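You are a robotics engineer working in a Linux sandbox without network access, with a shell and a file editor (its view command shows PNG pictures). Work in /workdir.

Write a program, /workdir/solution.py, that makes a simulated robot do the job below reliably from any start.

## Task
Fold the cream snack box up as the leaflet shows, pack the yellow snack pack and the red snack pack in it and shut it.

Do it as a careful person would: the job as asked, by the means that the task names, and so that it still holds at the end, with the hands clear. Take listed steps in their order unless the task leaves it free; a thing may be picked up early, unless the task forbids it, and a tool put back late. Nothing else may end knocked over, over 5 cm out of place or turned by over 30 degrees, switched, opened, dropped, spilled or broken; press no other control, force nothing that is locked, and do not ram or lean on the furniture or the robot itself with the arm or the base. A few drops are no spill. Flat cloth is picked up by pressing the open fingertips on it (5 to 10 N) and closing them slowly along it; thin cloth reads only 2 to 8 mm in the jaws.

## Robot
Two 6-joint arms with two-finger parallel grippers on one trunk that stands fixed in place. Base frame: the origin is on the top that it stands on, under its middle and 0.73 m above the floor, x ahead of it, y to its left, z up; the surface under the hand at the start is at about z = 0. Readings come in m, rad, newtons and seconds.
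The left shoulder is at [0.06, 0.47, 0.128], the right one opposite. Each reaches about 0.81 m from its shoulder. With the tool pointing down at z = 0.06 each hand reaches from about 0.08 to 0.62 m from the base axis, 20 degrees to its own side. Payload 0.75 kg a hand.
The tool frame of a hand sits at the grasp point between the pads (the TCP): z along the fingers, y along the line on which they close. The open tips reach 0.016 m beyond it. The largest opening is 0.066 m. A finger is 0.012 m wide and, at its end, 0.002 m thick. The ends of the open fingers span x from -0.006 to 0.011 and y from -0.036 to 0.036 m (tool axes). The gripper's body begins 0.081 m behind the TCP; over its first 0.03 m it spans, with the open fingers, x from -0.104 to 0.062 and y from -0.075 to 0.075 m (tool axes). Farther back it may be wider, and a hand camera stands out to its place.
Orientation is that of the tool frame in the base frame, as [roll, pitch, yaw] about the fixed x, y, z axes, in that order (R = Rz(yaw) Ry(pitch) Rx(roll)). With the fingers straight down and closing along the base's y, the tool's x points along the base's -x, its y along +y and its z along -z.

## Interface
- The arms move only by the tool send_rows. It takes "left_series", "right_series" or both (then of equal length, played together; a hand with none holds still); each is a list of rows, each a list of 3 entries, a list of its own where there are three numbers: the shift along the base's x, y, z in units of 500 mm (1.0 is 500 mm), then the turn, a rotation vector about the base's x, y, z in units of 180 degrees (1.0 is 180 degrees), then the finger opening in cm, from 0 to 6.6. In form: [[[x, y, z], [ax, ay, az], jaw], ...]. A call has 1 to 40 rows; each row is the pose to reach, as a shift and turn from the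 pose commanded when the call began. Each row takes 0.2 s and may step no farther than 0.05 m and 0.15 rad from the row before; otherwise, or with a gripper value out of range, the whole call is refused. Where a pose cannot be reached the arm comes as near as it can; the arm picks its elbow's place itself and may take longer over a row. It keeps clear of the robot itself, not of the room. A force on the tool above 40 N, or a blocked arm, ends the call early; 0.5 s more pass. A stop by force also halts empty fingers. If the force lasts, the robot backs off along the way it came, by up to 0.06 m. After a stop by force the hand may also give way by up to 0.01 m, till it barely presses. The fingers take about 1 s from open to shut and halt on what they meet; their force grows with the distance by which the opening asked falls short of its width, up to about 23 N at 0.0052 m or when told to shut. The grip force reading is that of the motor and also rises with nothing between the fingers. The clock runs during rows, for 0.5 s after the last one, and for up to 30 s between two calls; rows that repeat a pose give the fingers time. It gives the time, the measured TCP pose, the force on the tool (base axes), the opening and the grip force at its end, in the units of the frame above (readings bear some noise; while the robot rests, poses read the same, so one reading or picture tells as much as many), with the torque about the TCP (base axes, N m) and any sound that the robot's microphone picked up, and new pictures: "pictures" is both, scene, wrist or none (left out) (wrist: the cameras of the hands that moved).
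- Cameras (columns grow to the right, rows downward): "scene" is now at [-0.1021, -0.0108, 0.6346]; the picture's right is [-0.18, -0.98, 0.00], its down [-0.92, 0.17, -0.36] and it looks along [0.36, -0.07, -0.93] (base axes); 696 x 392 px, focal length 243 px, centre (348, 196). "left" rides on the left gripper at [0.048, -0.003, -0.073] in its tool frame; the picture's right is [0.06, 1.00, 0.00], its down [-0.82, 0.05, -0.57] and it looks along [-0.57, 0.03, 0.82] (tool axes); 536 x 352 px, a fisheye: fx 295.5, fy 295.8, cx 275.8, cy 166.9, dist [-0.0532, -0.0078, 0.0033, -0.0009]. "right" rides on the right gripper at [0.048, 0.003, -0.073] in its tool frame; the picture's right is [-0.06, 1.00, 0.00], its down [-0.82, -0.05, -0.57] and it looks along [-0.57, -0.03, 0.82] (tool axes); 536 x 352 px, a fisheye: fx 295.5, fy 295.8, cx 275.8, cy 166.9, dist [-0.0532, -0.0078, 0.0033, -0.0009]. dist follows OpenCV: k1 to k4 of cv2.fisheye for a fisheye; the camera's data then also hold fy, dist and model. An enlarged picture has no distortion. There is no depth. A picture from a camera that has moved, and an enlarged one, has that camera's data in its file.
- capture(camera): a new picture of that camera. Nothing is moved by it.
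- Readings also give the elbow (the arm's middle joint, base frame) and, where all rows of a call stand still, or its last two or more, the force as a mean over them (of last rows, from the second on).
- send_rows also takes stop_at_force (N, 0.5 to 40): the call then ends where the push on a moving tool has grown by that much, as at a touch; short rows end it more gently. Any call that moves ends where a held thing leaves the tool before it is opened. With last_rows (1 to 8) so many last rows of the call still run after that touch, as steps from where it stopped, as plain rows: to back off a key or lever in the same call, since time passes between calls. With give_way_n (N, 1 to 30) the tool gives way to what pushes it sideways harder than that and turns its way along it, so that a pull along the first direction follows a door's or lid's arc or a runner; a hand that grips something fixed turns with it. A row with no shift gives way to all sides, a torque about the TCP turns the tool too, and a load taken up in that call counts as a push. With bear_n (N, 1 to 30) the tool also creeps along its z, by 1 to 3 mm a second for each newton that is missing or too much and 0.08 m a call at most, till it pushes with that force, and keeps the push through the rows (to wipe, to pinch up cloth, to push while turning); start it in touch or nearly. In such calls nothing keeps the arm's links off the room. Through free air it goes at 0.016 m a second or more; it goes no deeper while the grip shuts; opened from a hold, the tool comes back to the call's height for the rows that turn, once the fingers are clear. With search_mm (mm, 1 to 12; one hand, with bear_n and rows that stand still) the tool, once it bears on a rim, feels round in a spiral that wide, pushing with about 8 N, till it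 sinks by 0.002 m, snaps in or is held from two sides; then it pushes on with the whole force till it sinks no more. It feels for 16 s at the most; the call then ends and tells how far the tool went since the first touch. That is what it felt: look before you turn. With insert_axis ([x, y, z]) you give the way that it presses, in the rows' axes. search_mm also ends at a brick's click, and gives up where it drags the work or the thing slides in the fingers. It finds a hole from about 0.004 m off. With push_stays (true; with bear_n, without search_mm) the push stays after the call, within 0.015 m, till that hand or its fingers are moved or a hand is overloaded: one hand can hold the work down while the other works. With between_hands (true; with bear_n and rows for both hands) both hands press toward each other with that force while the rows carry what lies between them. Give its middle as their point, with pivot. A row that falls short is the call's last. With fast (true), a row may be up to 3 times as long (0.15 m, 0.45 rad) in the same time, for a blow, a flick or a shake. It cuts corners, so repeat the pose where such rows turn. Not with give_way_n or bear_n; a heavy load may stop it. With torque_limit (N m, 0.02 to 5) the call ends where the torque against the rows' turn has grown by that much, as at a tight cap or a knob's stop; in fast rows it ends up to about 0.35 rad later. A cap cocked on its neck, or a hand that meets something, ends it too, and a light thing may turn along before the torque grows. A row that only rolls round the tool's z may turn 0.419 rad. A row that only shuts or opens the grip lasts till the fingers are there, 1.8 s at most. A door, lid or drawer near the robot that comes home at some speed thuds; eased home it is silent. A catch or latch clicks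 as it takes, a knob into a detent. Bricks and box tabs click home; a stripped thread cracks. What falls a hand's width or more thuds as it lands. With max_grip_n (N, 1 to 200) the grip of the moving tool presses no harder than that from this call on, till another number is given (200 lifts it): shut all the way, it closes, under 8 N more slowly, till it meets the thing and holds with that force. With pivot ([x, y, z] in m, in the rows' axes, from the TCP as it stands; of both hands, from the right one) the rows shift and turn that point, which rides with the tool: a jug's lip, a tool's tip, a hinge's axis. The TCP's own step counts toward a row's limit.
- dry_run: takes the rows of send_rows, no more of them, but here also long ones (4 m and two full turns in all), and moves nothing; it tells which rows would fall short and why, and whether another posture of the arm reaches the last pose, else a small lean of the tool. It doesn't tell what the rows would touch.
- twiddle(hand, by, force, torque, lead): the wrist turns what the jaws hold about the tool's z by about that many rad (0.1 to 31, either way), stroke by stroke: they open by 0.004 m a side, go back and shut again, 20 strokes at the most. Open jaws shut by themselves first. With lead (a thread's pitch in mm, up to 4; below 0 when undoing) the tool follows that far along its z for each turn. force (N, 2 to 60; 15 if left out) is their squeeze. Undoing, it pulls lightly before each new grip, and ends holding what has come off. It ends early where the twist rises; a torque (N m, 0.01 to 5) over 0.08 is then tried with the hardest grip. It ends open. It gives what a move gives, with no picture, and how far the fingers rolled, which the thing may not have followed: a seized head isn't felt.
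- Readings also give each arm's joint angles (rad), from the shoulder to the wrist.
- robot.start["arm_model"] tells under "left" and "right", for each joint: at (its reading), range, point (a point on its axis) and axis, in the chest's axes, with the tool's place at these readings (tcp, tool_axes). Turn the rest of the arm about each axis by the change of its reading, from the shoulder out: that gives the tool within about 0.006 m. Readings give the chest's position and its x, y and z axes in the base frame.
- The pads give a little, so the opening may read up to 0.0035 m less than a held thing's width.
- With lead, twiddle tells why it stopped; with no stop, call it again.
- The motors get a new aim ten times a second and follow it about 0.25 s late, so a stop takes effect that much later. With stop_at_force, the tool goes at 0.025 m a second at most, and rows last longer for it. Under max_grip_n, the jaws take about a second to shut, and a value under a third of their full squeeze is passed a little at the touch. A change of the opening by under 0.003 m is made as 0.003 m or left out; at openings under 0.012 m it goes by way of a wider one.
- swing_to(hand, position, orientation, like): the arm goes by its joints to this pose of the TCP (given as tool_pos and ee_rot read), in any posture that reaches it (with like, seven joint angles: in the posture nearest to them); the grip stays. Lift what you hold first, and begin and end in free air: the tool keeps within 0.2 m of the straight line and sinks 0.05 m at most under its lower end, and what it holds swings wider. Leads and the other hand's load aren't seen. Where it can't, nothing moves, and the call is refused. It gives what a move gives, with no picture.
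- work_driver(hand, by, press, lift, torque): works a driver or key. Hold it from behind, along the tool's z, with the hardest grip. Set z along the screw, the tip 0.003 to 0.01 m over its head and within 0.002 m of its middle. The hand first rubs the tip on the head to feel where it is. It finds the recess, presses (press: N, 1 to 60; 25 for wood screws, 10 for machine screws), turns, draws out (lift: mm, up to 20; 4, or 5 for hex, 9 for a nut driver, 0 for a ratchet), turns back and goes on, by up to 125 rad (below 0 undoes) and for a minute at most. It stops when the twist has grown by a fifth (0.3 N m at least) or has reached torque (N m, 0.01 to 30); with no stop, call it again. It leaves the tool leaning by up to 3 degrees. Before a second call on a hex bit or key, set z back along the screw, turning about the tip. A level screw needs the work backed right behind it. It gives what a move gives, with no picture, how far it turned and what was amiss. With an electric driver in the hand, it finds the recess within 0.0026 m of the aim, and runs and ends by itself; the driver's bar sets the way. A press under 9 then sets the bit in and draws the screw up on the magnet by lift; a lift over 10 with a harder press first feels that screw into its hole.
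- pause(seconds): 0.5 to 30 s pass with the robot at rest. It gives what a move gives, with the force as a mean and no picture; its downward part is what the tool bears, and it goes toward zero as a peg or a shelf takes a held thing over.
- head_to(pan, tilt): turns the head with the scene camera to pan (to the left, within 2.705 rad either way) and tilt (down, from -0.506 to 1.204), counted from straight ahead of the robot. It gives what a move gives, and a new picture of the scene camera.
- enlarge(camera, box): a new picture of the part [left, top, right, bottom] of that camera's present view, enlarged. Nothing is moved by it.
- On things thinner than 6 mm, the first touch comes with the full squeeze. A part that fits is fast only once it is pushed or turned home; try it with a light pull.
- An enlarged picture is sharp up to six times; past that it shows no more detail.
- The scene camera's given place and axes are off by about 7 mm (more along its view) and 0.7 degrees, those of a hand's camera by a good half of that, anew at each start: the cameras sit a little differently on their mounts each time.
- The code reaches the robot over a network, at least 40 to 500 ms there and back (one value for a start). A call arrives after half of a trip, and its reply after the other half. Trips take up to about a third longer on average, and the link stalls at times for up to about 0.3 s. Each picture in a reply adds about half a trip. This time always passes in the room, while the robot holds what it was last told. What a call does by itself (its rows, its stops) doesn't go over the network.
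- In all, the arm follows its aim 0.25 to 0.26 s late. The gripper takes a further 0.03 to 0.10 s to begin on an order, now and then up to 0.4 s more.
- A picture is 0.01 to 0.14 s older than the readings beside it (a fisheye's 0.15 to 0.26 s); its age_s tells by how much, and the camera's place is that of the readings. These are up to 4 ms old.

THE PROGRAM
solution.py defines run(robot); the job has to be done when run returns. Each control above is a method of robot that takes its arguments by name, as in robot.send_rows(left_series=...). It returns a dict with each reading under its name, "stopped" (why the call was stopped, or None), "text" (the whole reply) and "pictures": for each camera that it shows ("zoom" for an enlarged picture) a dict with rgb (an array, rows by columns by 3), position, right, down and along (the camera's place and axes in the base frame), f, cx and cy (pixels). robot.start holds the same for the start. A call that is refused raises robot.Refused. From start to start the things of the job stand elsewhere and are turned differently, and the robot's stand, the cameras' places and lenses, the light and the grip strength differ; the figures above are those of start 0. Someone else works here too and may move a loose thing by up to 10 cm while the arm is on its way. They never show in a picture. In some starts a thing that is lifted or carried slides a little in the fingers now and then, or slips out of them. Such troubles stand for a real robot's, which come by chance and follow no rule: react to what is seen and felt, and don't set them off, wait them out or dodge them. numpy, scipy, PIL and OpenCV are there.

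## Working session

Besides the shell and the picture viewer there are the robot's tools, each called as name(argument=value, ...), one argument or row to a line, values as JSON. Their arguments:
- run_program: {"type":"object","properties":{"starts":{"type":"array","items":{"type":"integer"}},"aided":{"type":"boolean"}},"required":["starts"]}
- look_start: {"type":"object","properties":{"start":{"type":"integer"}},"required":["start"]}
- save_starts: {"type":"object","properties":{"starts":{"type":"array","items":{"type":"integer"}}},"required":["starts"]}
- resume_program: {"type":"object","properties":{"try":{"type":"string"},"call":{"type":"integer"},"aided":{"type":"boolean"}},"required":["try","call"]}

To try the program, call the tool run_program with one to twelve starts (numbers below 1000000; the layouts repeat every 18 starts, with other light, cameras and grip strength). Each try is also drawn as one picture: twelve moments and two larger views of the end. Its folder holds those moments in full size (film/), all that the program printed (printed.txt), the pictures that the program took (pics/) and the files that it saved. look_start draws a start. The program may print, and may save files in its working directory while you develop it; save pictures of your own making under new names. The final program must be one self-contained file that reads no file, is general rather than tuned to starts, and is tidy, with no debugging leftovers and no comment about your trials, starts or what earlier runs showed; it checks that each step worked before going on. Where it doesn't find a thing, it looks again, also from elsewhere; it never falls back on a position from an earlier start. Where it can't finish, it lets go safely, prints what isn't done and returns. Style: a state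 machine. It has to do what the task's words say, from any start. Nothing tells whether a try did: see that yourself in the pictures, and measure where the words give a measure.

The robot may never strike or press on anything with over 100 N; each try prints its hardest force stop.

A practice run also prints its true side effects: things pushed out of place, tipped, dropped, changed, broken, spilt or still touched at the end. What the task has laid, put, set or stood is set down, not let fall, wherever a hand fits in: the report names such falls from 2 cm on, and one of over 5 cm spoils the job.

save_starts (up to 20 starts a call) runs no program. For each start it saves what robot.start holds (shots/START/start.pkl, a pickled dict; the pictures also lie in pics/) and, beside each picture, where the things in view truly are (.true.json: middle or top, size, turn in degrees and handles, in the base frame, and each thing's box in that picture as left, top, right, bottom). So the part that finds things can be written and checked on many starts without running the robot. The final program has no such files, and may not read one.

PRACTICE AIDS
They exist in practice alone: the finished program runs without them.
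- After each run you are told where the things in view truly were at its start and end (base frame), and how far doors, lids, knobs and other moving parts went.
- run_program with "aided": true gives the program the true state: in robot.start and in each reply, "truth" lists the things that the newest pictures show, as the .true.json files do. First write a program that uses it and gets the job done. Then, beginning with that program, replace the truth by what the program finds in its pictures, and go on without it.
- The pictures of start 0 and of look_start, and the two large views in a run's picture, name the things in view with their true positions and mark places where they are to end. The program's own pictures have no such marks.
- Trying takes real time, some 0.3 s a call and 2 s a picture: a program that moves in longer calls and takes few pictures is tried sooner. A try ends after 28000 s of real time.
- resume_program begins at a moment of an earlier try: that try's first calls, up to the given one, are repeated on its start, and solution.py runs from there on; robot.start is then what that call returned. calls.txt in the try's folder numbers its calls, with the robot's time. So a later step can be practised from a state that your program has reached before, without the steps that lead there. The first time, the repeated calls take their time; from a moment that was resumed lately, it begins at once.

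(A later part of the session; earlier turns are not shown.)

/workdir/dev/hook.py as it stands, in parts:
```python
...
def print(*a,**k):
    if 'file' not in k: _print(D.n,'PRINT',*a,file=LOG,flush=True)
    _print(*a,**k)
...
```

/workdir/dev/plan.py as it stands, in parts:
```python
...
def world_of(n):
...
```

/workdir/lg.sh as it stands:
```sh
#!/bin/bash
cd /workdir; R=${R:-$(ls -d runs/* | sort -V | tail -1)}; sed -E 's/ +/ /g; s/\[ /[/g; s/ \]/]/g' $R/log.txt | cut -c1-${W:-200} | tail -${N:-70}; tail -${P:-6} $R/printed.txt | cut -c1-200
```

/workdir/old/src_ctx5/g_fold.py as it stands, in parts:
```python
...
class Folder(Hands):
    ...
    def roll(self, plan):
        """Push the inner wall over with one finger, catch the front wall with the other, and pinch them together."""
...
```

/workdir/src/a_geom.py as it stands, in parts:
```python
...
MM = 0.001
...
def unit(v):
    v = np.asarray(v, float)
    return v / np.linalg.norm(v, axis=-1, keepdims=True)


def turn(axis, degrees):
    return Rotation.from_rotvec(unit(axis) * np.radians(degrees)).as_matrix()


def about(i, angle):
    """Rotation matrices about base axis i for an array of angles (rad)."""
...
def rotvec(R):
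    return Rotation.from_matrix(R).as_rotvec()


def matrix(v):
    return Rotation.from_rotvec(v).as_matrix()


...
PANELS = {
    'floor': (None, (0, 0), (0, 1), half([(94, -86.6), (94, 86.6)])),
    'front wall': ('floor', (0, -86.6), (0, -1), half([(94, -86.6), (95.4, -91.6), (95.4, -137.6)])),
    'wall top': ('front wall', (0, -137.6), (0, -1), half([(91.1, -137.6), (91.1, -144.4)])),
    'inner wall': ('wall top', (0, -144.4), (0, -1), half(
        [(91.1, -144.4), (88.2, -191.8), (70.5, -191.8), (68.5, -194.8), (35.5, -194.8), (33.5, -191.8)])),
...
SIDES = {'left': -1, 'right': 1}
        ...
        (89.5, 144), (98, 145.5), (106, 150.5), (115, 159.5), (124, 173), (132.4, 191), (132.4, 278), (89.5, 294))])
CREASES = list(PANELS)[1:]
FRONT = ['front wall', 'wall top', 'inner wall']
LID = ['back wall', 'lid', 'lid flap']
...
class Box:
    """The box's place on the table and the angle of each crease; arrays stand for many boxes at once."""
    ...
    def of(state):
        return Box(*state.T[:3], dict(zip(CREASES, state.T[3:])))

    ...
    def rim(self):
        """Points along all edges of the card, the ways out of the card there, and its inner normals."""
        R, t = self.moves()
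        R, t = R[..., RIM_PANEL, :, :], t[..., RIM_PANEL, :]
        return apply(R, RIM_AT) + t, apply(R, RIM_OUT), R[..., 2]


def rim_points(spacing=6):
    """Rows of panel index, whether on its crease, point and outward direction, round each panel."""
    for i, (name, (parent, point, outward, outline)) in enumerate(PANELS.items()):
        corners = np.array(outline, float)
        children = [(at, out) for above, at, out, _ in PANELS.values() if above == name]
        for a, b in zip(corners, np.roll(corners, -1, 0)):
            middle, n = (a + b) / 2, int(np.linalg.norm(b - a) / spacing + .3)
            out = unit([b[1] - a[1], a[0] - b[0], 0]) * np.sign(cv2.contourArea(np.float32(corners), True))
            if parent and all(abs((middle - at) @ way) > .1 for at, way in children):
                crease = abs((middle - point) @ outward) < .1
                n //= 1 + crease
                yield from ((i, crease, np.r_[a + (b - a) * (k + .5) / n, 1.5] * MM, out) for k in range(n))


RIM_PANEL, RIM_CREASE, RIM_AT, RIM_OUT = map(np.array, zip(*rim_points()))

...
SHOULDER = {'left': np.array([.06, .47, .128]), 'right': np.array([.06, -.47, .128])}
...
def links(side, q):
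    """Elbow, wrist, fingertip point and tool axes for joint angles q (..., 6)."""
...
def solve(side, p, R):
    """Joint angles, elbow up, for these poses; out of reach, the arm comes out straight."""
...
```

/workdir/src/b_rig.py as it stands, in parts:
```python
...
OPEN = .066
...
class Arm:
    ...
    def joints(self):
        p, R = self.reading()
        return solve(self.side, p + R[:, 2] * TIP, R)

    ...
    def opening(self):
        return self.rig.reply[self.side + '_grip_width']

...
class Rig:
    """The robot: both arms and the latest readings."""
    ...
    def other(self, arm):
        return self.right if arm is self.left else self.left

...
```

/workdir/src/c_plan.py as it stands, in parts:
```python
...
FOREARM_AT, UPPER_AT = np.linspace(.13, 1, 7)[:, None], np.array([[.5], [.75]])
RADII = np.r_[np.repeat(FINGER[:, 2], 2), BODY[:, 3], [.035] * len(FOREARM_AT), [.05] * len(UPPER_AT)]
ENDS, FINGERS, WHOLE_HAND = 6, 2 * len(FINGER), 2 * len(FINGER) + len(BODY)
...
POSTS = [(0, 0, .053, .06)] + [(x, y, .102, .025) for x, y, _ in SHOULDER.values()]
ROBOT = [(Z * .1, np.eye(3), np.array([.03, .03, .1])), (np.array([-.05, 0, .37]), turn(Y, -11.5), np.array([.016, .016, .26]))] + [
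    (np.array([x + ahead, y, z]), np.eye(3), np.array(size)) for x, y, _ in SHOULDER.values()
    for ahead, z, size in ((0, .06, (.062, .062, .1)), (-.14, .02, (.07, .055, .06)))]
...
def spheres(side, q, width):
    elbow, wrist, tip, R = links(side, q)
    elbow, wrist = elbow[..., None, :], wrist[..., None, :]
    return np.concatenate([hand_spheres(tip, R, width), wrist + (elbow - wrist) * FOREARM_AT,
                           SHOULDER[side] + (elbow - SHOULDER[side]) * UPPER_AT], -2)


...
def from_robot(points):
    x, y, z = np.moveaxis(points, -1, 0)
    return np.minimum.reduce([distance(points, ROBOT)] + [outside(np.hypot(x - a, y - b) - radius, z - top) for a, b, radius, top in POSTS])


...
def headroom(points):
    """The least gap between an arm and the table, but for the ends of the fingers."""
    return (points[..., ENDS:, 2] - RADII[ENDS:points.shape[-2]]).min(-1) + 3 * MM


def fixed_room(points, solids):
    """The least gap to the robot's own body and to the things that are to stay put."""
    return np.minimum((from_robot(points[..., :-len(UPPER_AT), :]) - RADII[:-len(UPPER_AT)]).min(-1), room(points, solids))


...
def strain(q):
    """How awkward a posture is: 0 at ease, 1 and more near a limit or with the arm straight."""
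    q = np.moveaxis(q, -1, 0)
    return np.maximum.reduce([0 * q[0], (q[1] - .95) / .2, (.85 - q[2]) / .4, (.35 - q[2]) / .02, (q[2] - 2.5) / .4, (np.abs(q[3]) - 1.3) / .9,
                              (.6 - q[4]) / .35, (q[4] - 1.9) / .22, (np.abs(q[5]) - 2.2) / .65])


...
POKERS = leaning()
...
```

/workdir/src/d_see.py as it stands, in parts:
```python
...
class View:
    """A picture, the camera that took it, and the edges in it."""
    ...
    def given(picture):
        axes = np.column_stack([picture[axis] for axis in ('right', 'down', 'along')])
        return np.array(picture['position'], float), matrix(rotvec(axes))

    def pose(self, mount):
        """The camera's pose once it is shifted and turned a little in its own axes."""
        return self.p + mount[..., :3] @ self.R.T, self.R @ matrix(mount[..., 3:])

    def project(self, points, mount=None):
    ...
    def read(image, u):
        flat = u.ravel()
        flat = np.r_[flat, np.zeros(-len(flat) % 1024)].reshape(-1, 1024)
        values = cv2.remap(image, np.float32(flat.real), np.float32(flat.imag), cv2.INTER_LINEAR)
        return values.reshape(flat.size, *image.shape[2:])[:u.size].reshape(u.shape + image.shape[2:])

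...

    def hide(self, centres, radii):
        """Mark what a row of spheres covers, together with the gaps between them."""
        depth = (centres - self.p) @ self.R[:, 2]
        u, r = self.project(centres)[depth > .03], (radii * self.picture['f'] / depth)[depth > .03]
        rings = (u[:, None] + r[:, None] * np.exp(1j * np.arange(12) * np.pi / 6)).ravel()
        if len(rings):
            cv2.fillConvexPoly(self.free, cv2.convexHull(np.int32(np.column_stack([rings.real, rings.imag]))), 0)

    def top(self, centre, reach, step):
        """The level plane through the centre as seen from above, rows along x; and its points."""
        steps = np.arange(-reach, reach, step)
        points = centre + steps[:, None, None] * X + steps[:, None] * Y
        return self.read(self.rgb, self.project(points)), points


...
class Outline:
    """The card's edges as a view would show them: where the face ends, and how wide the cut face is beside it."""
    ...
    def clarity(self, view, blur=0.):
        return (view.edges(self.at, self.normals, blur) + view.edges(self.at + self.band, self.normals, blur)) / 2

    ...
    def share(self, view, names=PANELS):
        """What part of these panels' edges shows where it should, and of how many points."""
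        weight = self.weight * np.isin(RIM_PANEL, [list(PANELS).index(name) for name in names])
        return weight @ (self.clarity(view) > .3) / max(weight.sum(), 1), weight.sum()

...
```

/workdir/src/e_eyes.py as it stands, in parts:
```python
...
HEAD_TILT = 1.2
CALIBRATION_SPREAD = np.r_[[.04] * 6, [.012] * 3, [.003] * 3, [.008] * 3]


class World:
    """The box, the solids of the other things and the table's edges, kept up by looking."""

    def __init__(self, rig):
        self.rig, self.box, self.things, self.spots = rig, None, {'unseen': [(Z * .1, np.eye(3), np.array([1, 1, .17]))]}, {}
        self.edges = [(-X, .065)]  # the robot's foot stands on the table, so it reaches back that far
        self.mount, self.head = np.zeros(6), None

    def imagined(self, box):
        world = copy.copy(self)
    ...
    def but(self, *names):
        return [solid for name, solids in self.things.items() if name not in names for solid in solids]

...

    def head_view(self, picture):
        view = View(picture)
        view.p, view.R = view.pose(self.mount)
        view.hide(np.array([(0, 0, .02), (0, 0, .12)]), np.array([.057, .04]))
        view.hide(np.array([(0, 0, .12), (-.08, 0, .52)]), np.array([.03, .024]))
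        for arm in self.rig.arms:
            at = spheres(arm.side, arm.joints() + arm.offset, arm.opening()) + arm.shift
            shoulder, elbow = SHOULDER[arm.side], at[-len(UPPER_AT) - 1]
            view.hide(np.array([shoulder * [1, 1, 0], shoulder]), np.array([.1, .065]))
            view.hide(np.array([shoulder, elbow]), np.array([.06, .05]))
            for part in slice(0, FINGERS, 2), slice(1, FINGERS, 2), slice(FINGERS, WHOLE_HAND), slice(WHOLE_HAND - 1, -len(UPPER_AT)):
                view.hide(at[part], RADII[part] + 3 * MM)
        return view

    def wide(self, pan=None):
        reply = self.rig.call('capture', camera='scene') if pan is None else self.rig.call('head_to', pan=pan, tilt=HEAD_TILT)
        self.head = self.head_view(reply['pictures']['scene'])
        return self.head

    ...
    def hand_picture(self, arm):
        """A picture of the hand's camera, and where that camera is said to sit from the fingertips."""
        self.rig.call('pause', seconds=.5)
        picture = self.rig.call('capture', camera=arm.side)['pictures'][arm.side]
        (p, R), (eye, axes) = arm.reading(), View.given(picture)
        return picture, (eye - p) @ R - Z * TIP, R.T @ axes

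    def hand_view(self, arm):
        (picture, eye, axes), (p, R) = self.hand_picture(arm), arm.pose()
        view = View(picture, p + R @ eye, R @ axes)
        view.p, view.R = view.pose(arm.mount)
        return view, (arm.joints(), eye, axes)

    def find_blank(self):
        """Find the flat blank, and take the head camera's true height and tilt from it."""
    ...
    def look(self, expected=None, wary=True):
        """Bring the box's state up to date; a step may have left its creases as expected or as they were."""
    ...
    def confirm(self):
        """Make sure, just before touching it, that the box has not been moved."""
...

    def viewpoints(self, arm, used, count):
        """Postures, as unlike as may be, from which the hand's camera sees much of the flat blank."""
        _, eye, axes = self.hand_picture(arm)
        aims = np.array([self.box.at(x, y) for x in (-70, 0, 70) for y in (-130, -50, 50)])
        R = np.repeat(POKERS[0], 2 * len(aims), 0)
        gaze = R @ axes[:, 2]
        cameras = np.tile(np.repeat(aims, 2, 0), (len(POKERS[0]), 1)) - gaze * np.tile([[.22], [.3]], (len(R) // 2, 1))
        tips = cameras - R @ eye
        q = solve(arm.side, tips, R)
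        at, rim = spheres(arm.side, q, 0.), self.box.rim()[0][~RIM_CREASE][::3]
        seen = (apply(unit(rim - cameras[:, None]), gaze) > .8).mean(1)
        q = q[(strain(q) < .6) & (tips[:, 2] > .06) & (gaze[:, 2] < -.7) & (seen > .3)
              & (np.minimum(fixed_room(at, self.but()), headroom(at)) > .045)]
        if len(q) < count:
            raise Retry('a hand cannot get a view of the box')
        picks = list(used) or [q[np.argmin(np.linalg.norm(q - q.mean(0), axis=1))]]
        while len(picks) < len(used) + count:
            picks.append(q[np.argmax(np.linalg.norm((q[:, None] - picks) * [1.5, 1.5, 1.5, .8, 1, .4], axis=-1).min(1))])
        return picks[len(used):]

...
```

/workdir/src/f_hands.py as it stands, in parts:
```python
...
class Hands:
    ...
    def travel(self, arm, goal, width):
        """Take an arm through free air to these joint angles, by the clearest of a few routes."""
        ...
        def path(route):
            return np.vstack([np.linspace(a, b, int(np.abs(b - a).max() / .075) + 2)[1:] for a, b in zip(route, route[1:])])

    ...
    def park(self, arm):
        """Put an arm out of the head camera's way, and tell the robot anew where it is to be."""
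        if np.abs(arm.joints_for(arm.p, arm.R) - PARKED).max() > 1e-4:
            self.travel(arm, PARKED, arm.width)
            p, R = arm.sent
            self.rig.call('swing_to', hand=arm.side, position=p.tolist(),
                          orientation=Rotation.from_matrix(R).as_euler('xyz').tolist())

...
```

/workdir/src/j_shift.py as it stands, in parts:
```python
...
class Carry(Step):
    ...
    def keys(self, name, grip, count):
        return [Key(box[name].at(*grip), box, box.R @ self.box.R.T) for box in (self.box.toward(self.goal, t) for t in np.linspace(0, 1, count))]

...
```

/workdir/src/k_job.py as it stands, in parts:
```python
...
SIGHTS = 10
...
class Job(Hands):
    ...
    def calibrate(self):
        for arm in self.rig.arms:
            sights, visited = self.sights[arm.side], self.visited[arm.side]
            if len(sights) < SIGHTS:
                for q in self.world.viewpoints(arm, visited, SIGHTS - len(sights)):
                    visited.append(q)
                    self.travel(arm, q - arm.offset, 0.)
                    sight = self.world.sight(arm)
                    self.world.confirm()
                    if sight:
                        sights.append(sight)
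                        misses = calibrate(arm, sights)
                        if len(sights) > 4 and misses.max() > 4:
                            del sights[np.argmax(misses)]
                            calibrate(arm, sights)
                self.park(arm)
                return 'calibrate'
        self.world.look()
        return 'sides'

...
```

run_program(
  starts=[6],
  aided=true,
)

```text
start 6: the program ran to its end; ended at 876 s after 477 calls; force stops 0; side effects: none; picture: runs/075_start6/film.png
truly, at the start (base frame, m): cream snack box middle [0.135, -0.14, 0.002], turned -180.0 degrees; yellow snack pack middle [0.164, 0.227, 0.02], turned -94.0 degrees; cream snack box inside top [0.135, -0.142, 0.003], turned -180.0 degrees; red snack pack middle [0.16, 0.133, 0.02], turned -90.0 degrees; box leaflet middle [0.461, -0.215, 0.133], turned -86.0 degrees; cream snack box left side middle [0.255, -0.139, 0.002], turned to 0.0 degrees (shut 90.0, open 0.0); cream snack box left back ear middle [0.255, -0.251, 0.002], turned to 0.0 degrees (shut 90.0, open 0.0); cream snack box left front ear middle [0.254, -0.027, 0.002], turned to -0.0 degrees (shut 90.0, open 0.0); small board middle [0.162, 0.18, 0.005], turned -92.0 degrees; cream snack box back wall middle [0.135, -0.252, 0.002], turned to -0.0 degrees (shut 90.0, open 0.0); cream snack box front wall middle [0.135, -0.028, 0.002], turned to -0.0 degrees (shut 90.0, open 0.0); cream snack box inner wall middle [0.134, 0.03, 0.002], turned to -0.0 degrees (shut 90.0, open 0.0); cream snack box left lid wing middle [0.245, -0.362, 0.002], turned to 0.0 degrees (shut 90.0, open 0.0); cream snack box wall top middle [0.135, 0.001, 0.002], turned to -0.0 degrees (shut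 90.0, open 0.0); cream snack box lid middle [0.136, -0.359, 0.002], turned to 0.0 degrees (shut 90.0, open 0.0); cream snack box right side middle [0.015, -0.14, 0.002], turned to 0.0 degrees (shut 90.0, open 0.0)
truly, at the end (base frame, m): cream snack box middle [0.117, -0.161, 0.002], turned 50.0 degrees; yellow snack pack middle [0.164, 0.227, 0.02], turned -94.0 degrees; cream snack box inside top [0.116, -0.16, 0.003], turned 50.0 degrees; red snack pack middle [0.16, 0.133, 0.02], turned -90.0 degrees; box leaflet middle [0.461, -0.215, 0.133], turned -86.0 degrees; cream snack box inner wall middle [0.246, -0.271, 0.002], turned to -0.0 degrees (shut 90.0, open 0.0); cream snack box left front ear middle [0.136, -0.312, 0.027], turned to -13.4 degrees (shut 90.0, open 0.0); cream snack box wall top middle [0.225, -0.253, 0.002], turned to -0.0 degrees (shut 90.0, open 0.0); cream snack box front wall middle [0.203, -0.234, 0.002], turned to 0.1 degrees (shut 90.0, open 0.0); cream snack box right front ear middle [0.269, -0.154, 0.027], turned to -18.2 degrees (shut 90.0, open 0.0)
truly, parts that move: cream snack box left side turns from 90 (shut) to 0 (open) degrees: 0 at the start, 0 to 147.1 on the way, 86.5 at the end; cream snack box left back ear turns from 90 (shut) to 0 (open) degrees: 0 at the start, -28.8 to 0.1 on the way, -13.4 at the end; cream snack box left front ear turns from 90 (shut) to 0 (open) degrees: -0 at the start, -28.8 to -0 on the way, -13.4 at the end; cream snack box back wall turns from 90 (shut) to 0 (open) degrees: -0 at the start, -0.8 to 0.1 on the way, 0.1 at the end; cream snack box front wall turns from 90 (shut) to 0 (open) degrees: -0 at the start, -0 to 0.5 on the way, 0.1 at the end; cream snack box inner wall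 turns from 90 (shut) to 0 (open) degrees: -0 at the start, -0 to -0 on the way, -0 at the end; cream snack box left lid wing turns from 90 (shut) to 0 (open) degrees: 0 at the start, 0 to 0 on the way, 0 at the end; cream snack box wall top turns from 90 (shut) to 0 (open) degrees: -0 at the start, -0 to -0 on the way, -0 at the end
The box is folded, packed and shut.
```

```bash
cd /workdir && ./lg.sh
```

```text
12 survey @146,-144,179 e11,-4,-0.3 l478,-222e18 b175,173e14 r171,126e12 y176,220e13 edges []
345 look @145,-144,179 e11,-4,-0.3 1.00 
 cal l 22 off [-1.2 0.5 0.3 3.3 0.5 -0.9] shift [18. -7.8 -0.7] cam [-0.4 -1.9 4.3] miss 1.5 3.0
 cal r 33 off [-0.8 -0.1 -0. 1.8 -2.8 -1.1] shift [-0.1 -3.7 -1.2] cam [2.6 -0.2 -2.4] miss 1.4 2.9
345 Lift LS 0.0 r[1 0] l[0 3]
364 look LS9? @143,-145,178 e11,-5,-0.6 0.99 
365 Raise LS 0.1 r[3 -3] l[-2 3]
391 look LS88? RS2? LF-15? LB-13 @140,-145,177 e11,-5,-0.7 0.98 
393 Carry for Lift RS to 155,-174,153 64.2 r[0 0]
406 look RB-2? P122? RW2? @154,-175,153 e11,-5,-0.6 0.96 
406 Carry for Lift RS to 130,-164,48 65.7 r[1 0]
425 look LS86? RS-1? RF4? B-2? P0? @128,-166,48 e11,-5,-0.4 0.91 
425 Lift RS 0.0 l[-1 0] r[3 -1]
444 look RS33? @128,-166,48 e10,-5,-0.2 0.90 
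445 Raise RS 0.1 l[-3 0] r[1 3]
466 look RS102? RF-18(0) @127,-166,49 e11,-6,-0.8 0.89 
UNTIL
468 PRINT The box is folded, packed and shut.
END done LS86 RS30 LF-13 RF-18 LB-13 RB0 F0 T-0 I-0 B0 L-0 P0 LW0 RW0
took 978s, 477 calls, clock 874
The box is folded, packed and shut.
```

```bash
cd /workdir && ls runs/075_start6/pics | grep -c png; ls runs/075_start6/pics/*.png | tail -32 | xargs -n1 basename | tr '\n' ' '; cat > dev/lk.py <<'E'
import pickle,glob,sys,time
exec(''.join(open(f).read() for f in sorted(glob.glob('src/[a-e]_*.py'))))
np.set_printoptions(precision=1,suppress=True,linewidth=200)
SHORT={'left side':'LS','right side':'RS','left front ear':'LF','right front ear':'RF','left back ear':'LB','right back ear':'RB','front wall':'F','wall top':'T','inner wall':'I','back wall':'B','lid':'L','lid flap':'P','left lid wing':'LW','right lid wing':'RW'}
def load(f):
    d=pickle.load(open(f,'rb'));v=View(dict(d['pic'],rgb=cv2.imdecode(d['png'],1)),d['p'],d['R']);v.free=cv2.imdecode(d['free'],0);return d,v
def draw(v,box,k=1):
    o=Outline(v,box);im=cv2.resize(v.rgb[...,::-1],None,fx=k,fy=k,interpolation=cv2.INTER_CUBIC);c=o.clarity(v)
    im=(im*(.6+.4*cv2.resize(v.free,im.shape[1::-1]))[...,None]).astype(np.uint8)
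    for u,w,cc in zip(o.at,o.weight,c):
        if w>0: cv2.circle(im,(int((u.real+.5)*k*16-8),int((u.imag+.5)*k*16-8)),14,(0,200,0) if cc>.3 else (0,0,255),-1,cv2.LINE_AA,4)
    return im
def sheet(ims,cols,out='pics/a.png',h=None):
    H=h or max(i.shape[0] for i in ims);ims=[cv2.resize(i,(i.shape[1]*H//i.shape[0],H),interpolation=cv2.INTER_AREA) for i in ims]
    rows=[np.hstack(ims[i:i+cols]) for i in range(0,len(ims),cols)];W=max(r.shape[1] for r in rows)
    cv2.imwrite(out,np.vstack([np.pad(r,((0,0),(0,W-r.shape[1]),(0,0))) for r in rows]))
if __name__=='__main__':
    ims=[]
    for f in sys.argv[2:]:
        d,v=load(f);ims.append(draw(v,Box.of(d['est'])));print(f[-8:-4],v.rgb.shape,'%.1fs'%d['t'],end=' ')
    sheet(ims,int(sys.argv[1]))
E
python dev/lk.py 2 runs/075_start6/look04{06,25,44,66}.pkl
```

```text
167
384_scene.png 385_zoom.png 386_zoom.png 391_scene.png 412_scene.png 413_zoom.png 414_zoom.png 415_zoom.png 417_scene.png 427_scene.png 428_zoom.png 430_scene.png 446_scene.png 447_zoom.png 451_scene.png 465_scene.png 466_zoom.png 467_zoom.png 471_scene.png 487_scene.png 488_zoom.png 489_zoom.png 490_zoom.png 491_zoom.png 492_zoom.png 493_zoom.png 494_zoom.png 495_zoom.png 496_zoom.png 497_zoom.png 498_zoom.png 499_zoom.png 0406 (392, 696, 3) 1.4s 0425 (392, 696, 3) 1.6s 0444 (392, 696, 3) 1.7s 0466 (392, 696, 3) 2.0s 
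```

View /workdir/pics/a.png

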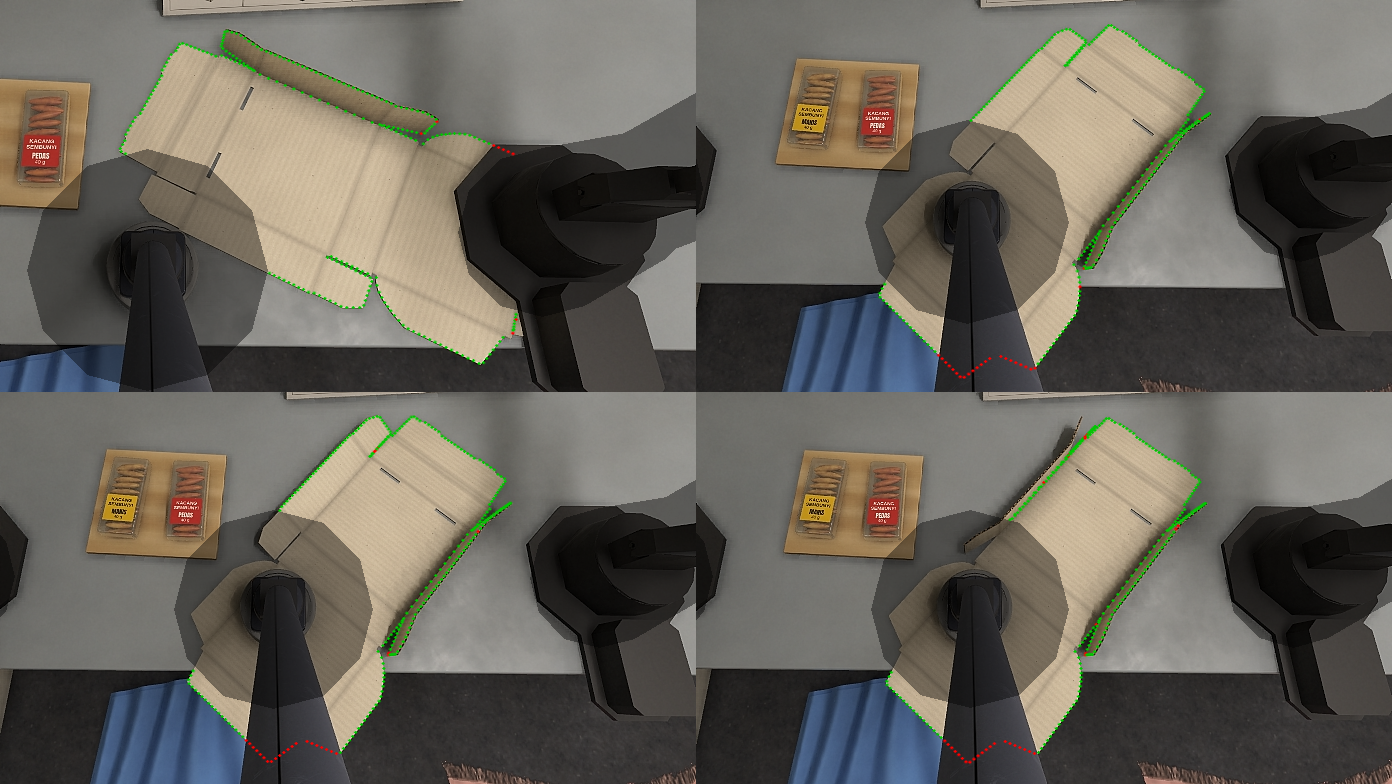

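```bash
cd /workdir && python - <<'E'
import sys;sys.path.insert(0,'dev')
from lk import *
S=pickle.load(open('runs/075_start6/sights.pkl','rb'));print(''.join(s[0] if r else '-' for s,r in S))
snap=pickle.load(open(sorted(glob.glob('runs/075_start6/snap*'))[0],'rb'))
class A: pass
for a in snap['arms']:
    arm=A();vars(arm).update(a);x=np.r_[arm.offset,arm.shift,arm.mount];o=[]
    for s,r in S:
        if s==arm.side and r:
            q,eye,axes,at,ax,W=r;*_,p,R=links(s,q+x[:6]);p,R=p+x[6:9]+R@(eye+axes@x[9:12]),R@axes@matrix(x[12:])
            e=np.r_[ax.T@(p-at),rotvec(ax.T@R)];o.append('%.1f(%.0fmm,%.1f)'%(np.sqrt(((W@e)**2).mean()),np.linalg.norm(e[:3])*1e3,np.degrees(np.linalg.norm(e[3:]))))
    print(arm.side,*o)
fs=sorted(glob.glob('runs/075_start6/pics/*_right.png'))[2:14]
sheet([cv2.imread(f) for f in fs],4,h=220)
E
```

```text
-l-lllll------l---l-ll-------r-r-----r----rr-rr---r--rr
left 1.7(3mm,0.4) 2.0(5mm,0.6) 0.5(1mm,0.1) 2.6(6mm,1.2) 0.8(1mm,0.1) 0.6(4mm,0.5) 3.0(4mm,0.4) 0.8(2mm,0.1) 1.8(8mm,1.2) 1.7(3mm,0.3)
right 2.9(6mm,0.9) 2.2(10mm,1.5) 1.5(2mm,0.3) 1.3(4mm,0.7) 0.9(3mm,0.5) 0.3(1mm,0.1) 1.7(4mm,0.5) 2.0(8mm,1.1) 0.6(1mm,0.2) 0.9(1mm,0.4)
```

View /workdir/pics/a.png

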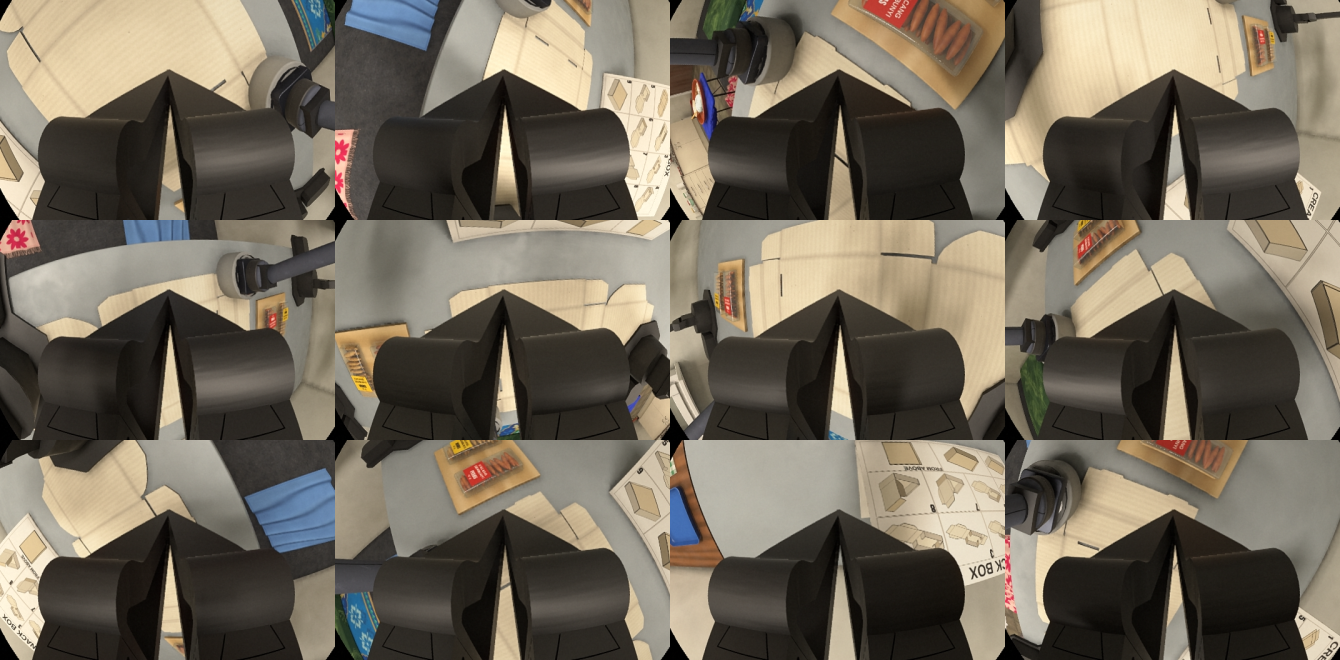

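```bash
cd /workdir && python - <<'E'
import sys;sys.path.insert(0,'dev')
from lk import *
D=pickle.load(open('runs/011_start6/data.pkl','rb'));print(type(D),len(D),D[0].keys(),D[0]['r'].keys() if isinstance(D[0]['r'],dict) else D[0]['r'])
ims=[]
for d in D[3],D[35]:
    im=np.ascontiguousarray(d['pic']['rgb'][...,::-1])
    for x in range(0,536,50): cv2.line(im,(x,0),(x,352),(0,255,255),1)
    for y in range(0,352,50): cv2.line(im,(0,y),(536,y),(0,255,255),1)
    ims.append(im)
sheet(ims,2)
E
```

```text
<class 'list'> 56 dict_keys(['h', 'r', 'pic', 'cmd', 'keys']) dict_keys(['stopped', 'text', 'clock', 'left_tool_pos', 'left_ee_rot', 'left_ft_force', 'left_mean force', 'left_wrist_torque', 'left_grip_width', 'left_gripper_force', 'left_joint angles', 'left_elbow', 'right_tool_pos', 'right_ee_rot', 'right_ft_force', 'right_mean force', 'right_wrist_torque', 'right_grip_width', 'right_gripper_force', 'right_joint angles', 'right_elbow', "right joints allow a turn about the tool's z of", 'chest position', 'chest axes', 'head pan, tilt', 'pictures'])
```

View /workdir/pics/a.png

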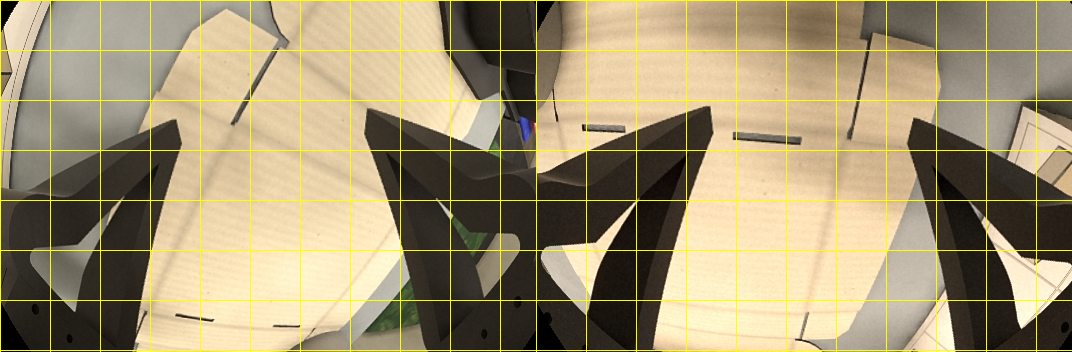

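```bash
cd /workdir && grep -n "SLOT" dev/vis0.py | head -3 | cut -c1-300; python - <<'E'
import sys;sys.path.insert(0,'dev')
from lk import *
d,v=load('runs/075_start6/look0425.pkl');print(v.p*1e3,v.picture['f'])
# rays through the mast's edges
def ray(u,w): return v.R@np.array([(u+.5-v.picture['cx'])/v.picture['f'],(w+.5-v.picture['cy'])/v.picture['f'],1])
for a,b,w in ((958-696,990-696,230),(941-696,1036-696,390)):
    r1,r2=unit(ray(a,w)),unit(ray(b,w));ang=np.arccos(r1@r2);m=unit(r1+r2)
    for dia in .03,.04: print(dia,(v.p+m*dia/ang)*1e3,end=' ')
    print()
im=cv2.resize(cv2.imread('runs/075_start6/pics/427_scene.png'),None,fx=1.5,fy=1.5);cv2.imwrite('pics/a.png',im)
E
```

```text
6:SLOT=[(33.5,-81.5),(33.5,-76.8),(70.1,-76.8),(70.1,-81.5),(33.5,-81.5)]
11:        for poly in (OUT,SLOT):
[-99.7   0.  628.8] 458.9
0.03 [-28.8  -6.5 195.3] 0.04 [-5.2 -8.7 50.8] 
0.03 [-123.1   -6.9  464.4] 0.04 [-130.9   -9.2  409.6] 
```

View /workdir/pics/a.png

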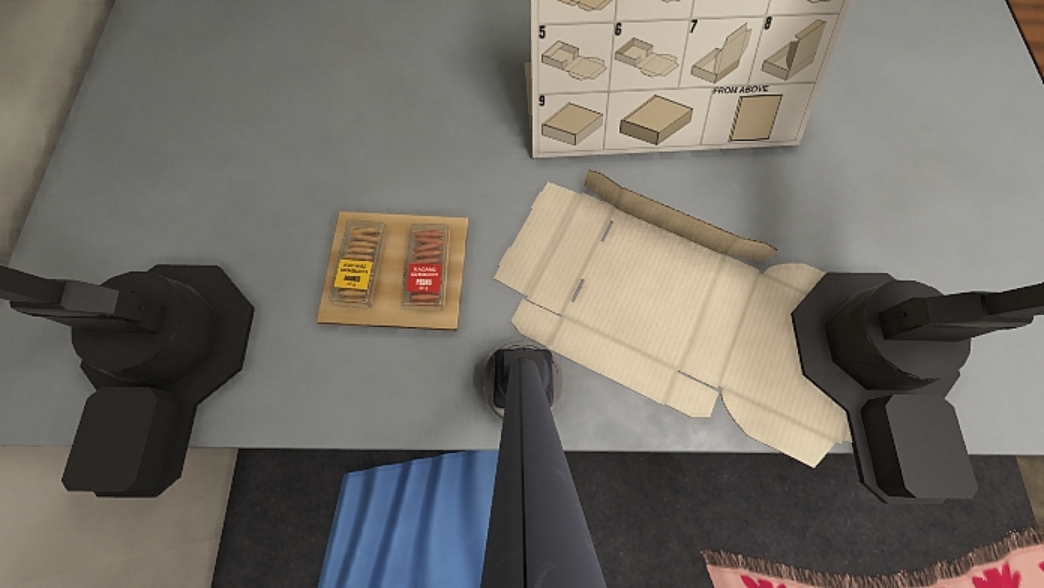

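```bash
cd /workdir && python - <<'E'
s=open('src/a_geom.py').read()
s=s.replace("""CREASES = list(PANELS)[1:]
""","""SLOTS = [[(x * _s, y) for x, y in ((33.5, -81.5), (33.5, -76.8), (70.1, -76.8), (70.1, -81.5))] for _s in SIDES.values()]
CREASES = list(PANELS)[1:]
""")
a=s.index("def rim_points");b=s.index("RIM_PANEL, RIM_CREASE")
s=s[:a]+'''def rim_points(spacing=6):
    """Rows of panel index, whether on its crease, point and outward direction, round each panel and the floor's slots."""
    for i, (name, (parent, point, outward, outline)) in enumerate(PANELS.items()):
        children = [(at, out) for above, at, out, _ in PANELS.values() if above == name]
        for corners in np.array([outline] if parent else SLOTS, float):
            sense = np.sign(cv2.contourArea(np.float32(corners), True)) * (1 if parent else -1)
            for a, b in zip(corners, np.roll(corners, -1, 0)):
                middle, out = (a + b) / 2, unit([b[1] - a[1], a[0] - b[0], 0]) * sense
                if all(abs((middle - at) @ way) > .1 for at, way in children):
                    crease = abs((middle - point) @ outward) < .1
                    n = int(np.linalg.norm(b - a) / spacing + .3) // (1 + crease)
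                    yield from ((i, crease, np.r_[a + (b - a) * (k + .5) / n, 1.5] * MM, out) for k in range(n))


'''+s[b:]
open('src/a_geom.py','w').write(s)

s=open('src/c_plan.py').read()
s=s.replace("(np.array([-.05, 0, .37]), turn(Y, -11.5), np.array([.016, .016, .26]))","(np.array([-.075, 0, .28]), turn(Y, -22.5), np.array([.02, .02, .2]))")
open('src/c_plan.py','w').write(s)

s=open('src/d_see.py').read()
a=s.index("    def hide(");b=s.index("    def top(")
s=s[:a]+'''    def hide(self, points):
        """Mark what the convex body round these points covers."""
        u = self.project(points[(points - self.p) @ self.R[:, 2] > .03])
        if len(u):
            cv2.fillConvexPoly(self.free, cv2.convexHull(np.int32(np.column_stack([u.real, u.imag]))), 0)

'''+s[b:]
open('src/d_see.py','w').write(s)

s=open('src/e_eyes.py').read()
a=s.index("    def head_view(");b=s.index("    def wide(")
s=s[:a]+'''    def hide_robot(self, view, arms):
        for body in BODIES:
            view.hide(body)
        for arm in arms:
            at = spheres(arm.side, arm.joints() + arm.offset, arm.opening()) + arm.shift
            view.hide(balls(np.array([SHOULDER[arm.side], at[-len(UPPER_AT) - 1]]), np.array([.06, .05])))
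            for part in slice(0, FINGERS, 2), slice(1, FINGERS, 2), slice(FINGERS, WHOLE_HAND), slice(WHOLE_HAND - 1, -len(UPPER_AT)):
                view.hide(balls(at[part], RADII[part] + 4 * MM))

    def head_view(self, picture):
        view = View(picture)
        view.p, view.R = view.pose(self.mount)
        self.hide_robot(view, self.rig.arms)
        return view

'''+s[b:]
s=s.replace("""class World:
""","""CORNERS = np.array(list(itertools.product((-1, 1), repeat=3)))
ROUND = unit([way for way in itertools.product((-1, 0, 1), repeat=3) if any(way)])
BODIES = [centre + CORNERS * (size + 4 * MM) @ axes.T for centre, axes, size in ROBOT] + [
    (x, y, 0) + np.vstack([about(2, np.arange(16) * np.pi / 8) @ (radius + 8 * MM, 0, z) for z in (0, top)]) for x, y, radius, top in POSTS]
FINGERS_IN_VIEW = np.int32([[(186, 98), (192, 145), (146, 352), (0, 352), (0, 168)], [(358, 98), (355, 145), (410, 352), (536, 352), (536, 168)]])


def balls(centres, radii):
    return (centres[:, None] + radii[:, None, None] * ROUND).reshape(-1, 3)


class World:
""").replace("[.008] * 3]\n\n\nCORNERS","[.008] * 3]\nCORNERS")
s=s.replace("""        view.p, view.R = view.pose(arm.mount)
        return view,""","""        view.p, view.R = view.pose(arm.mount)
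        cv2.fillPoly(view.free, FINGERS_IN_VIEW, 0)
        self.hide_robot(view, [self.rig.other(arm)])
        return view,""")
a=s.index("    def viewpoints(");b=s.index("        if len(q) < count:")
s=s[:a]+'''    def viewpoints(self, arm, used, count):
        """Postures, as unlike as may be, in which the flat blank tells the hand's camera well where it is."""
        view, (_, eye, axes) = self.hand_view(arm)
        aims = np.array([(*self.box.at(x, y), far) for x in (-70, 70) for y in (-140, -50, 50) for far in (.2, .28)])
        R, aims = np.repeat(POKERS[0], len(aims), 0), np.tile(aims, (len(POKERS[0]), 1))
        cameras = aims[:, :3] - R @ axes @ unit([0, -.2, 1]) * aims[:, 3:]
        q = solve(arm.side, cameras - R @ eye, R)
        at = spheres(arm.side, q, OPEN)
        fit = (strain(q) < .6) & (at[:, 0, 2] > .055) & (np.minimum(fixed_room(at, self.but()), headroom(at)) > .04)
        points, out, _ = (part[~RIM_CREASE][::2] for part in self.box.rim())
        rays = points - cameras[fit, None]
        view.p, view.R, view.free[:] = np.zeros(3), np.eye(3), 1
        cv2.fillPoly(view.free, FINGERS_IN_VIEW, 0)
        seen = view.read(view.free, view.project(rays @ (R @ axes)[fit])) * np.all([from_robot(points - rays * t) > .01 for t in (.03, .15, .3)], 0)
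        normals = unit(np.cross(rays, np.cross(Z, out))) * (seen / np.linalg.norm(rays, axis=-1))[..., None]
        J = np.concatenate([normals, np.cross(rays, normals)], -1) * view.picture['f']
        doubt = np.sqrt(np.linalg.inv(np.swapaxes(J, 1, 2) @ J + np.eye(6)).diagonal(0, 1, 2)[:, :3].sum(1))
        q = q[fit][doubt < max(1.2 * MM, np.quantile(doubt, .25) if len(doubt) else 0)]
'''+s[b:]
open('src/e_eyes.py','w').write(s)
s=open('src/k_job.py').read()
a=s.index("                for q in self.world.viewpoints");b=s.index("        self.world.look()\n        return 'sides'")
s=s[:a]+'''                fresh = []
                for q in self.world.viewpoints(arm, visited, SIGHTS - len(sights)):
                    visited.append(q)
                    self.travel(arm, q - arm.offset, OPEN)
                    sight = self.world.sight(arm)
                    if sight:
                        fresh.append(sight)
                        calibrate(arm, sights + fresh)
                self.park(arm)
                self.world.confirm()
                sights += fresh
                while len(sights) > 3 and (misses := calibrate(arm, sights)).max() > 4:
                    del sights[np.argmax(misses)]
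                return 'calibrate'
'''+s[b:]
open('src/k_job.py','w').write(s)
E
cat > dev/c1.py <<'E'
import sys;sys.path.insert(0,'dev')
from plan import *
from lk import draw,sheet
class RB:
    Refused=KeyError
for n in 6,24:
    D=pickle.load(open(f'runs/011_start{n}/data.pkl','rb'));rb=RB();rb.start=D[0]['r'];rig=Rig(rb);w=World(rig);w0=world_of(6);w.box,w.things=w0.box,w0.things
    S={'left':[],'right':[]};t=time.time();o=''
    for d in D:
        rig.reply=d['r'];rig.call=lambda *a,**k:dict(pictures={d['h']:d['pic']});arm=getattr(rig,d['h']);r=w.sight(arm);o+='-' if r is None else d['h'][0]
        if r: S[arm.side].append(r)
    print(n,o,'%.0fs'%(time.time()-t))
    for arm in rig.arms:
        m=calibrate(arm,S[arm.side]);print(arm.side,np.degrees(arm.offset),arm.shift*1e3,arm.mount[:3]*1e3,np.sort(m)[::-1][:8],np.median(m).round(1))
        print('   std mm',np.array([np.sqrt(np.trace(np.linalg.inv(s[5].T@s[5])[:3,:3]))*1e3 for s in S[arm.side]]))
E
export OMP_NUM_THREADS=1 OPENBLAS_NUM_THREADS=1; python dev/c1.py
```

```text
6 rrrrr-rrrrrrrrrrrrrrr-rrrrrrlll-lllllll-llll-llllllll-ll 6s
left [-1.6  2.6 -2.7  1.5  3.3 -1.4] [19.5 -1.2  1.1] [ 0.2 -4.1 -4. ] [23.9 15.5 15.2 14.5 14.  12.5 12.1  9.5] 9.1
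   std mm [1.3 1.8 2.3 5.4 2.2 2.1 1.8 1.4 1.5 1.7 2.5 1.1 3.1 1.  2.5 1.8 1.1 1.3 1.4 1.5 2.7 1.1 5.  1.1]
right [-0.9  0.3 -0.4  1.6 -2.7 -1.3] [-13.1  -0.2   0.2] [ 1.9 -0.4 -1.6] [19.  16.7 13.1 12.2  9.4  9.   5.8  4.4] 1.4
   std mm [2.1 1.7 1.9 1.1 1.  1.  2.  1.2 1.5 2.6 1.9 1.6 2.9 1.1 1.4 2.7 6.9 1.1 3.1 1.1 2.6 0.9 1.6 1.2 1.6 1.8]
24 rrrrr-rrrrrrrrrrr-r-rrrrrrrrlll-lllllllllllllllllllll-ll 6s
left [-0.8  1.8 -2.1  3.2  1.8 -0.6] [ 3.4 -0.5 -8.1] [-0.8  6.8 -6.9] [23.5 22.8 16.  15.2 13.4 13.2 11.4 10.9] 2.6
   std mm [1.4 1.3 1.6 6.1 1.6 1.5 1.1 1.4 1.3 1.4 0.8 3.  2.9 1.3 1.2 0.8 1.2 1.2 1.  0.9 1.5 1.4 1.1 0.9 1.7 1.1]
right [-1.   0.2 -0.2  1.8 -2.8 -0.8] [-13.6  -1.    0.2] [-1.7 -1.6  1.6] [17.4 12.9  9.4  8.8  6.1  3.2  2.7  1.7] 1.3
   std mm [ 4.4  1.2  1.7  1.1  1.1  1.   1.8  1.3  1.4  1.2  1.3  2.  12.8  1.1  1.1  1.9  1.2  1.   2.3  3.3  1.   1.8  2.6  1.4  1.5]
```

```bash
cd /workdir && cat > dev/c2.py <<'E'
import sys;sys.path.insert(0,'dev')
from plan import *
from lk import draw,sheet
class RB:
    Refused=KeyError
SG={'left':np.array([-1,1,1,-1,1,-1]),'right':np.ones(6)}
OFF={'left':np.radians([.62,.48,.05,-3.68,.9,.85]),'right':np.radians([-.7,-.12,.18,1.72,-3.01,-1.4])}
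BASE={'left':np.array([-.2,-5.6,-2.3])/1000,'right':np.array([-10.6,.8,.5])/1000}
D=pickle.load(open(f'runs/011_start6/data.pkl','rb'));rb=RB();rb.start=D[0]['r'];rig=Rig(rb);w=World(rig);w0=world_of(6);w.box,w.things=w0.box,w0.things
hv=World.hand_view;V=[]
def h(s,a): r=hv(s,a);V.append(r[0]);return r
World.hand_view=h;ims=[]
for d in D:
    rig.reply=d['r'];rig.call=lambda *a,**k:dict(pictures={d['h']:d['pic']});arm=getattr(rig,d['h']);r=w.sight(arm);v=V[-1];p0=View.given(d['pic'])[0]
    *_,p,R=links(arm.side,arm.joints()+OFF[arm.side]*SG[arm.side]);_,eye,axes=w.hand_picture(arm);e=np.linalg.norm(p+BASE[arm.side]+R@eye-v.p)*1e3
    if e>9: print('%s e%.0f off%.0f %.2f,%d'%(arm.side[0],e,np.linalg.norm(p+BASE[arm.side]+R@eye-p0)*1e3,*Outline(v,w.box).share(v)),end=' | ');ims.append(draw(v,w.box))
sheet(ims[::2][:9],3,h=280)
E
python dev/c2.py
```

```text
r e14 off10 0.86,104 | r e29 off9 0.56,143 | r e24 off10 0.65,113 | r e15 off9 0.77,108 | r e41 off6 0.70,73 | r e22 off9 0.66,88 | r e22 off11 0.81,67 | r e9 off12 0.90,108 | r e24 off13 0.59,111 | r e14 off9 0.72,69 | r e20 off10 0.72,116 | l e19 off7 0.66,176 | l e37 off8 0.51,167 | l e18 off6 0.70,135 | l e46 off13 0.43,110 | l e31 off6 0.61,161 | l e34 off6 0.63,129 | l e21 off6 0.76,189 | l e13 off5 0.56,123 | l e28 off6 0.41,158 | l e28 off6 0.63,148 | l e24 off7 0.57,173 | l e20 off5 0.43,168 | l e34 off7 0.52,178 | l e15 off12 0.59,107 | l e25 off6 0.53,123 | l e63 off12 0.48,81 | l e21 off15 0.56,105 | 
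```

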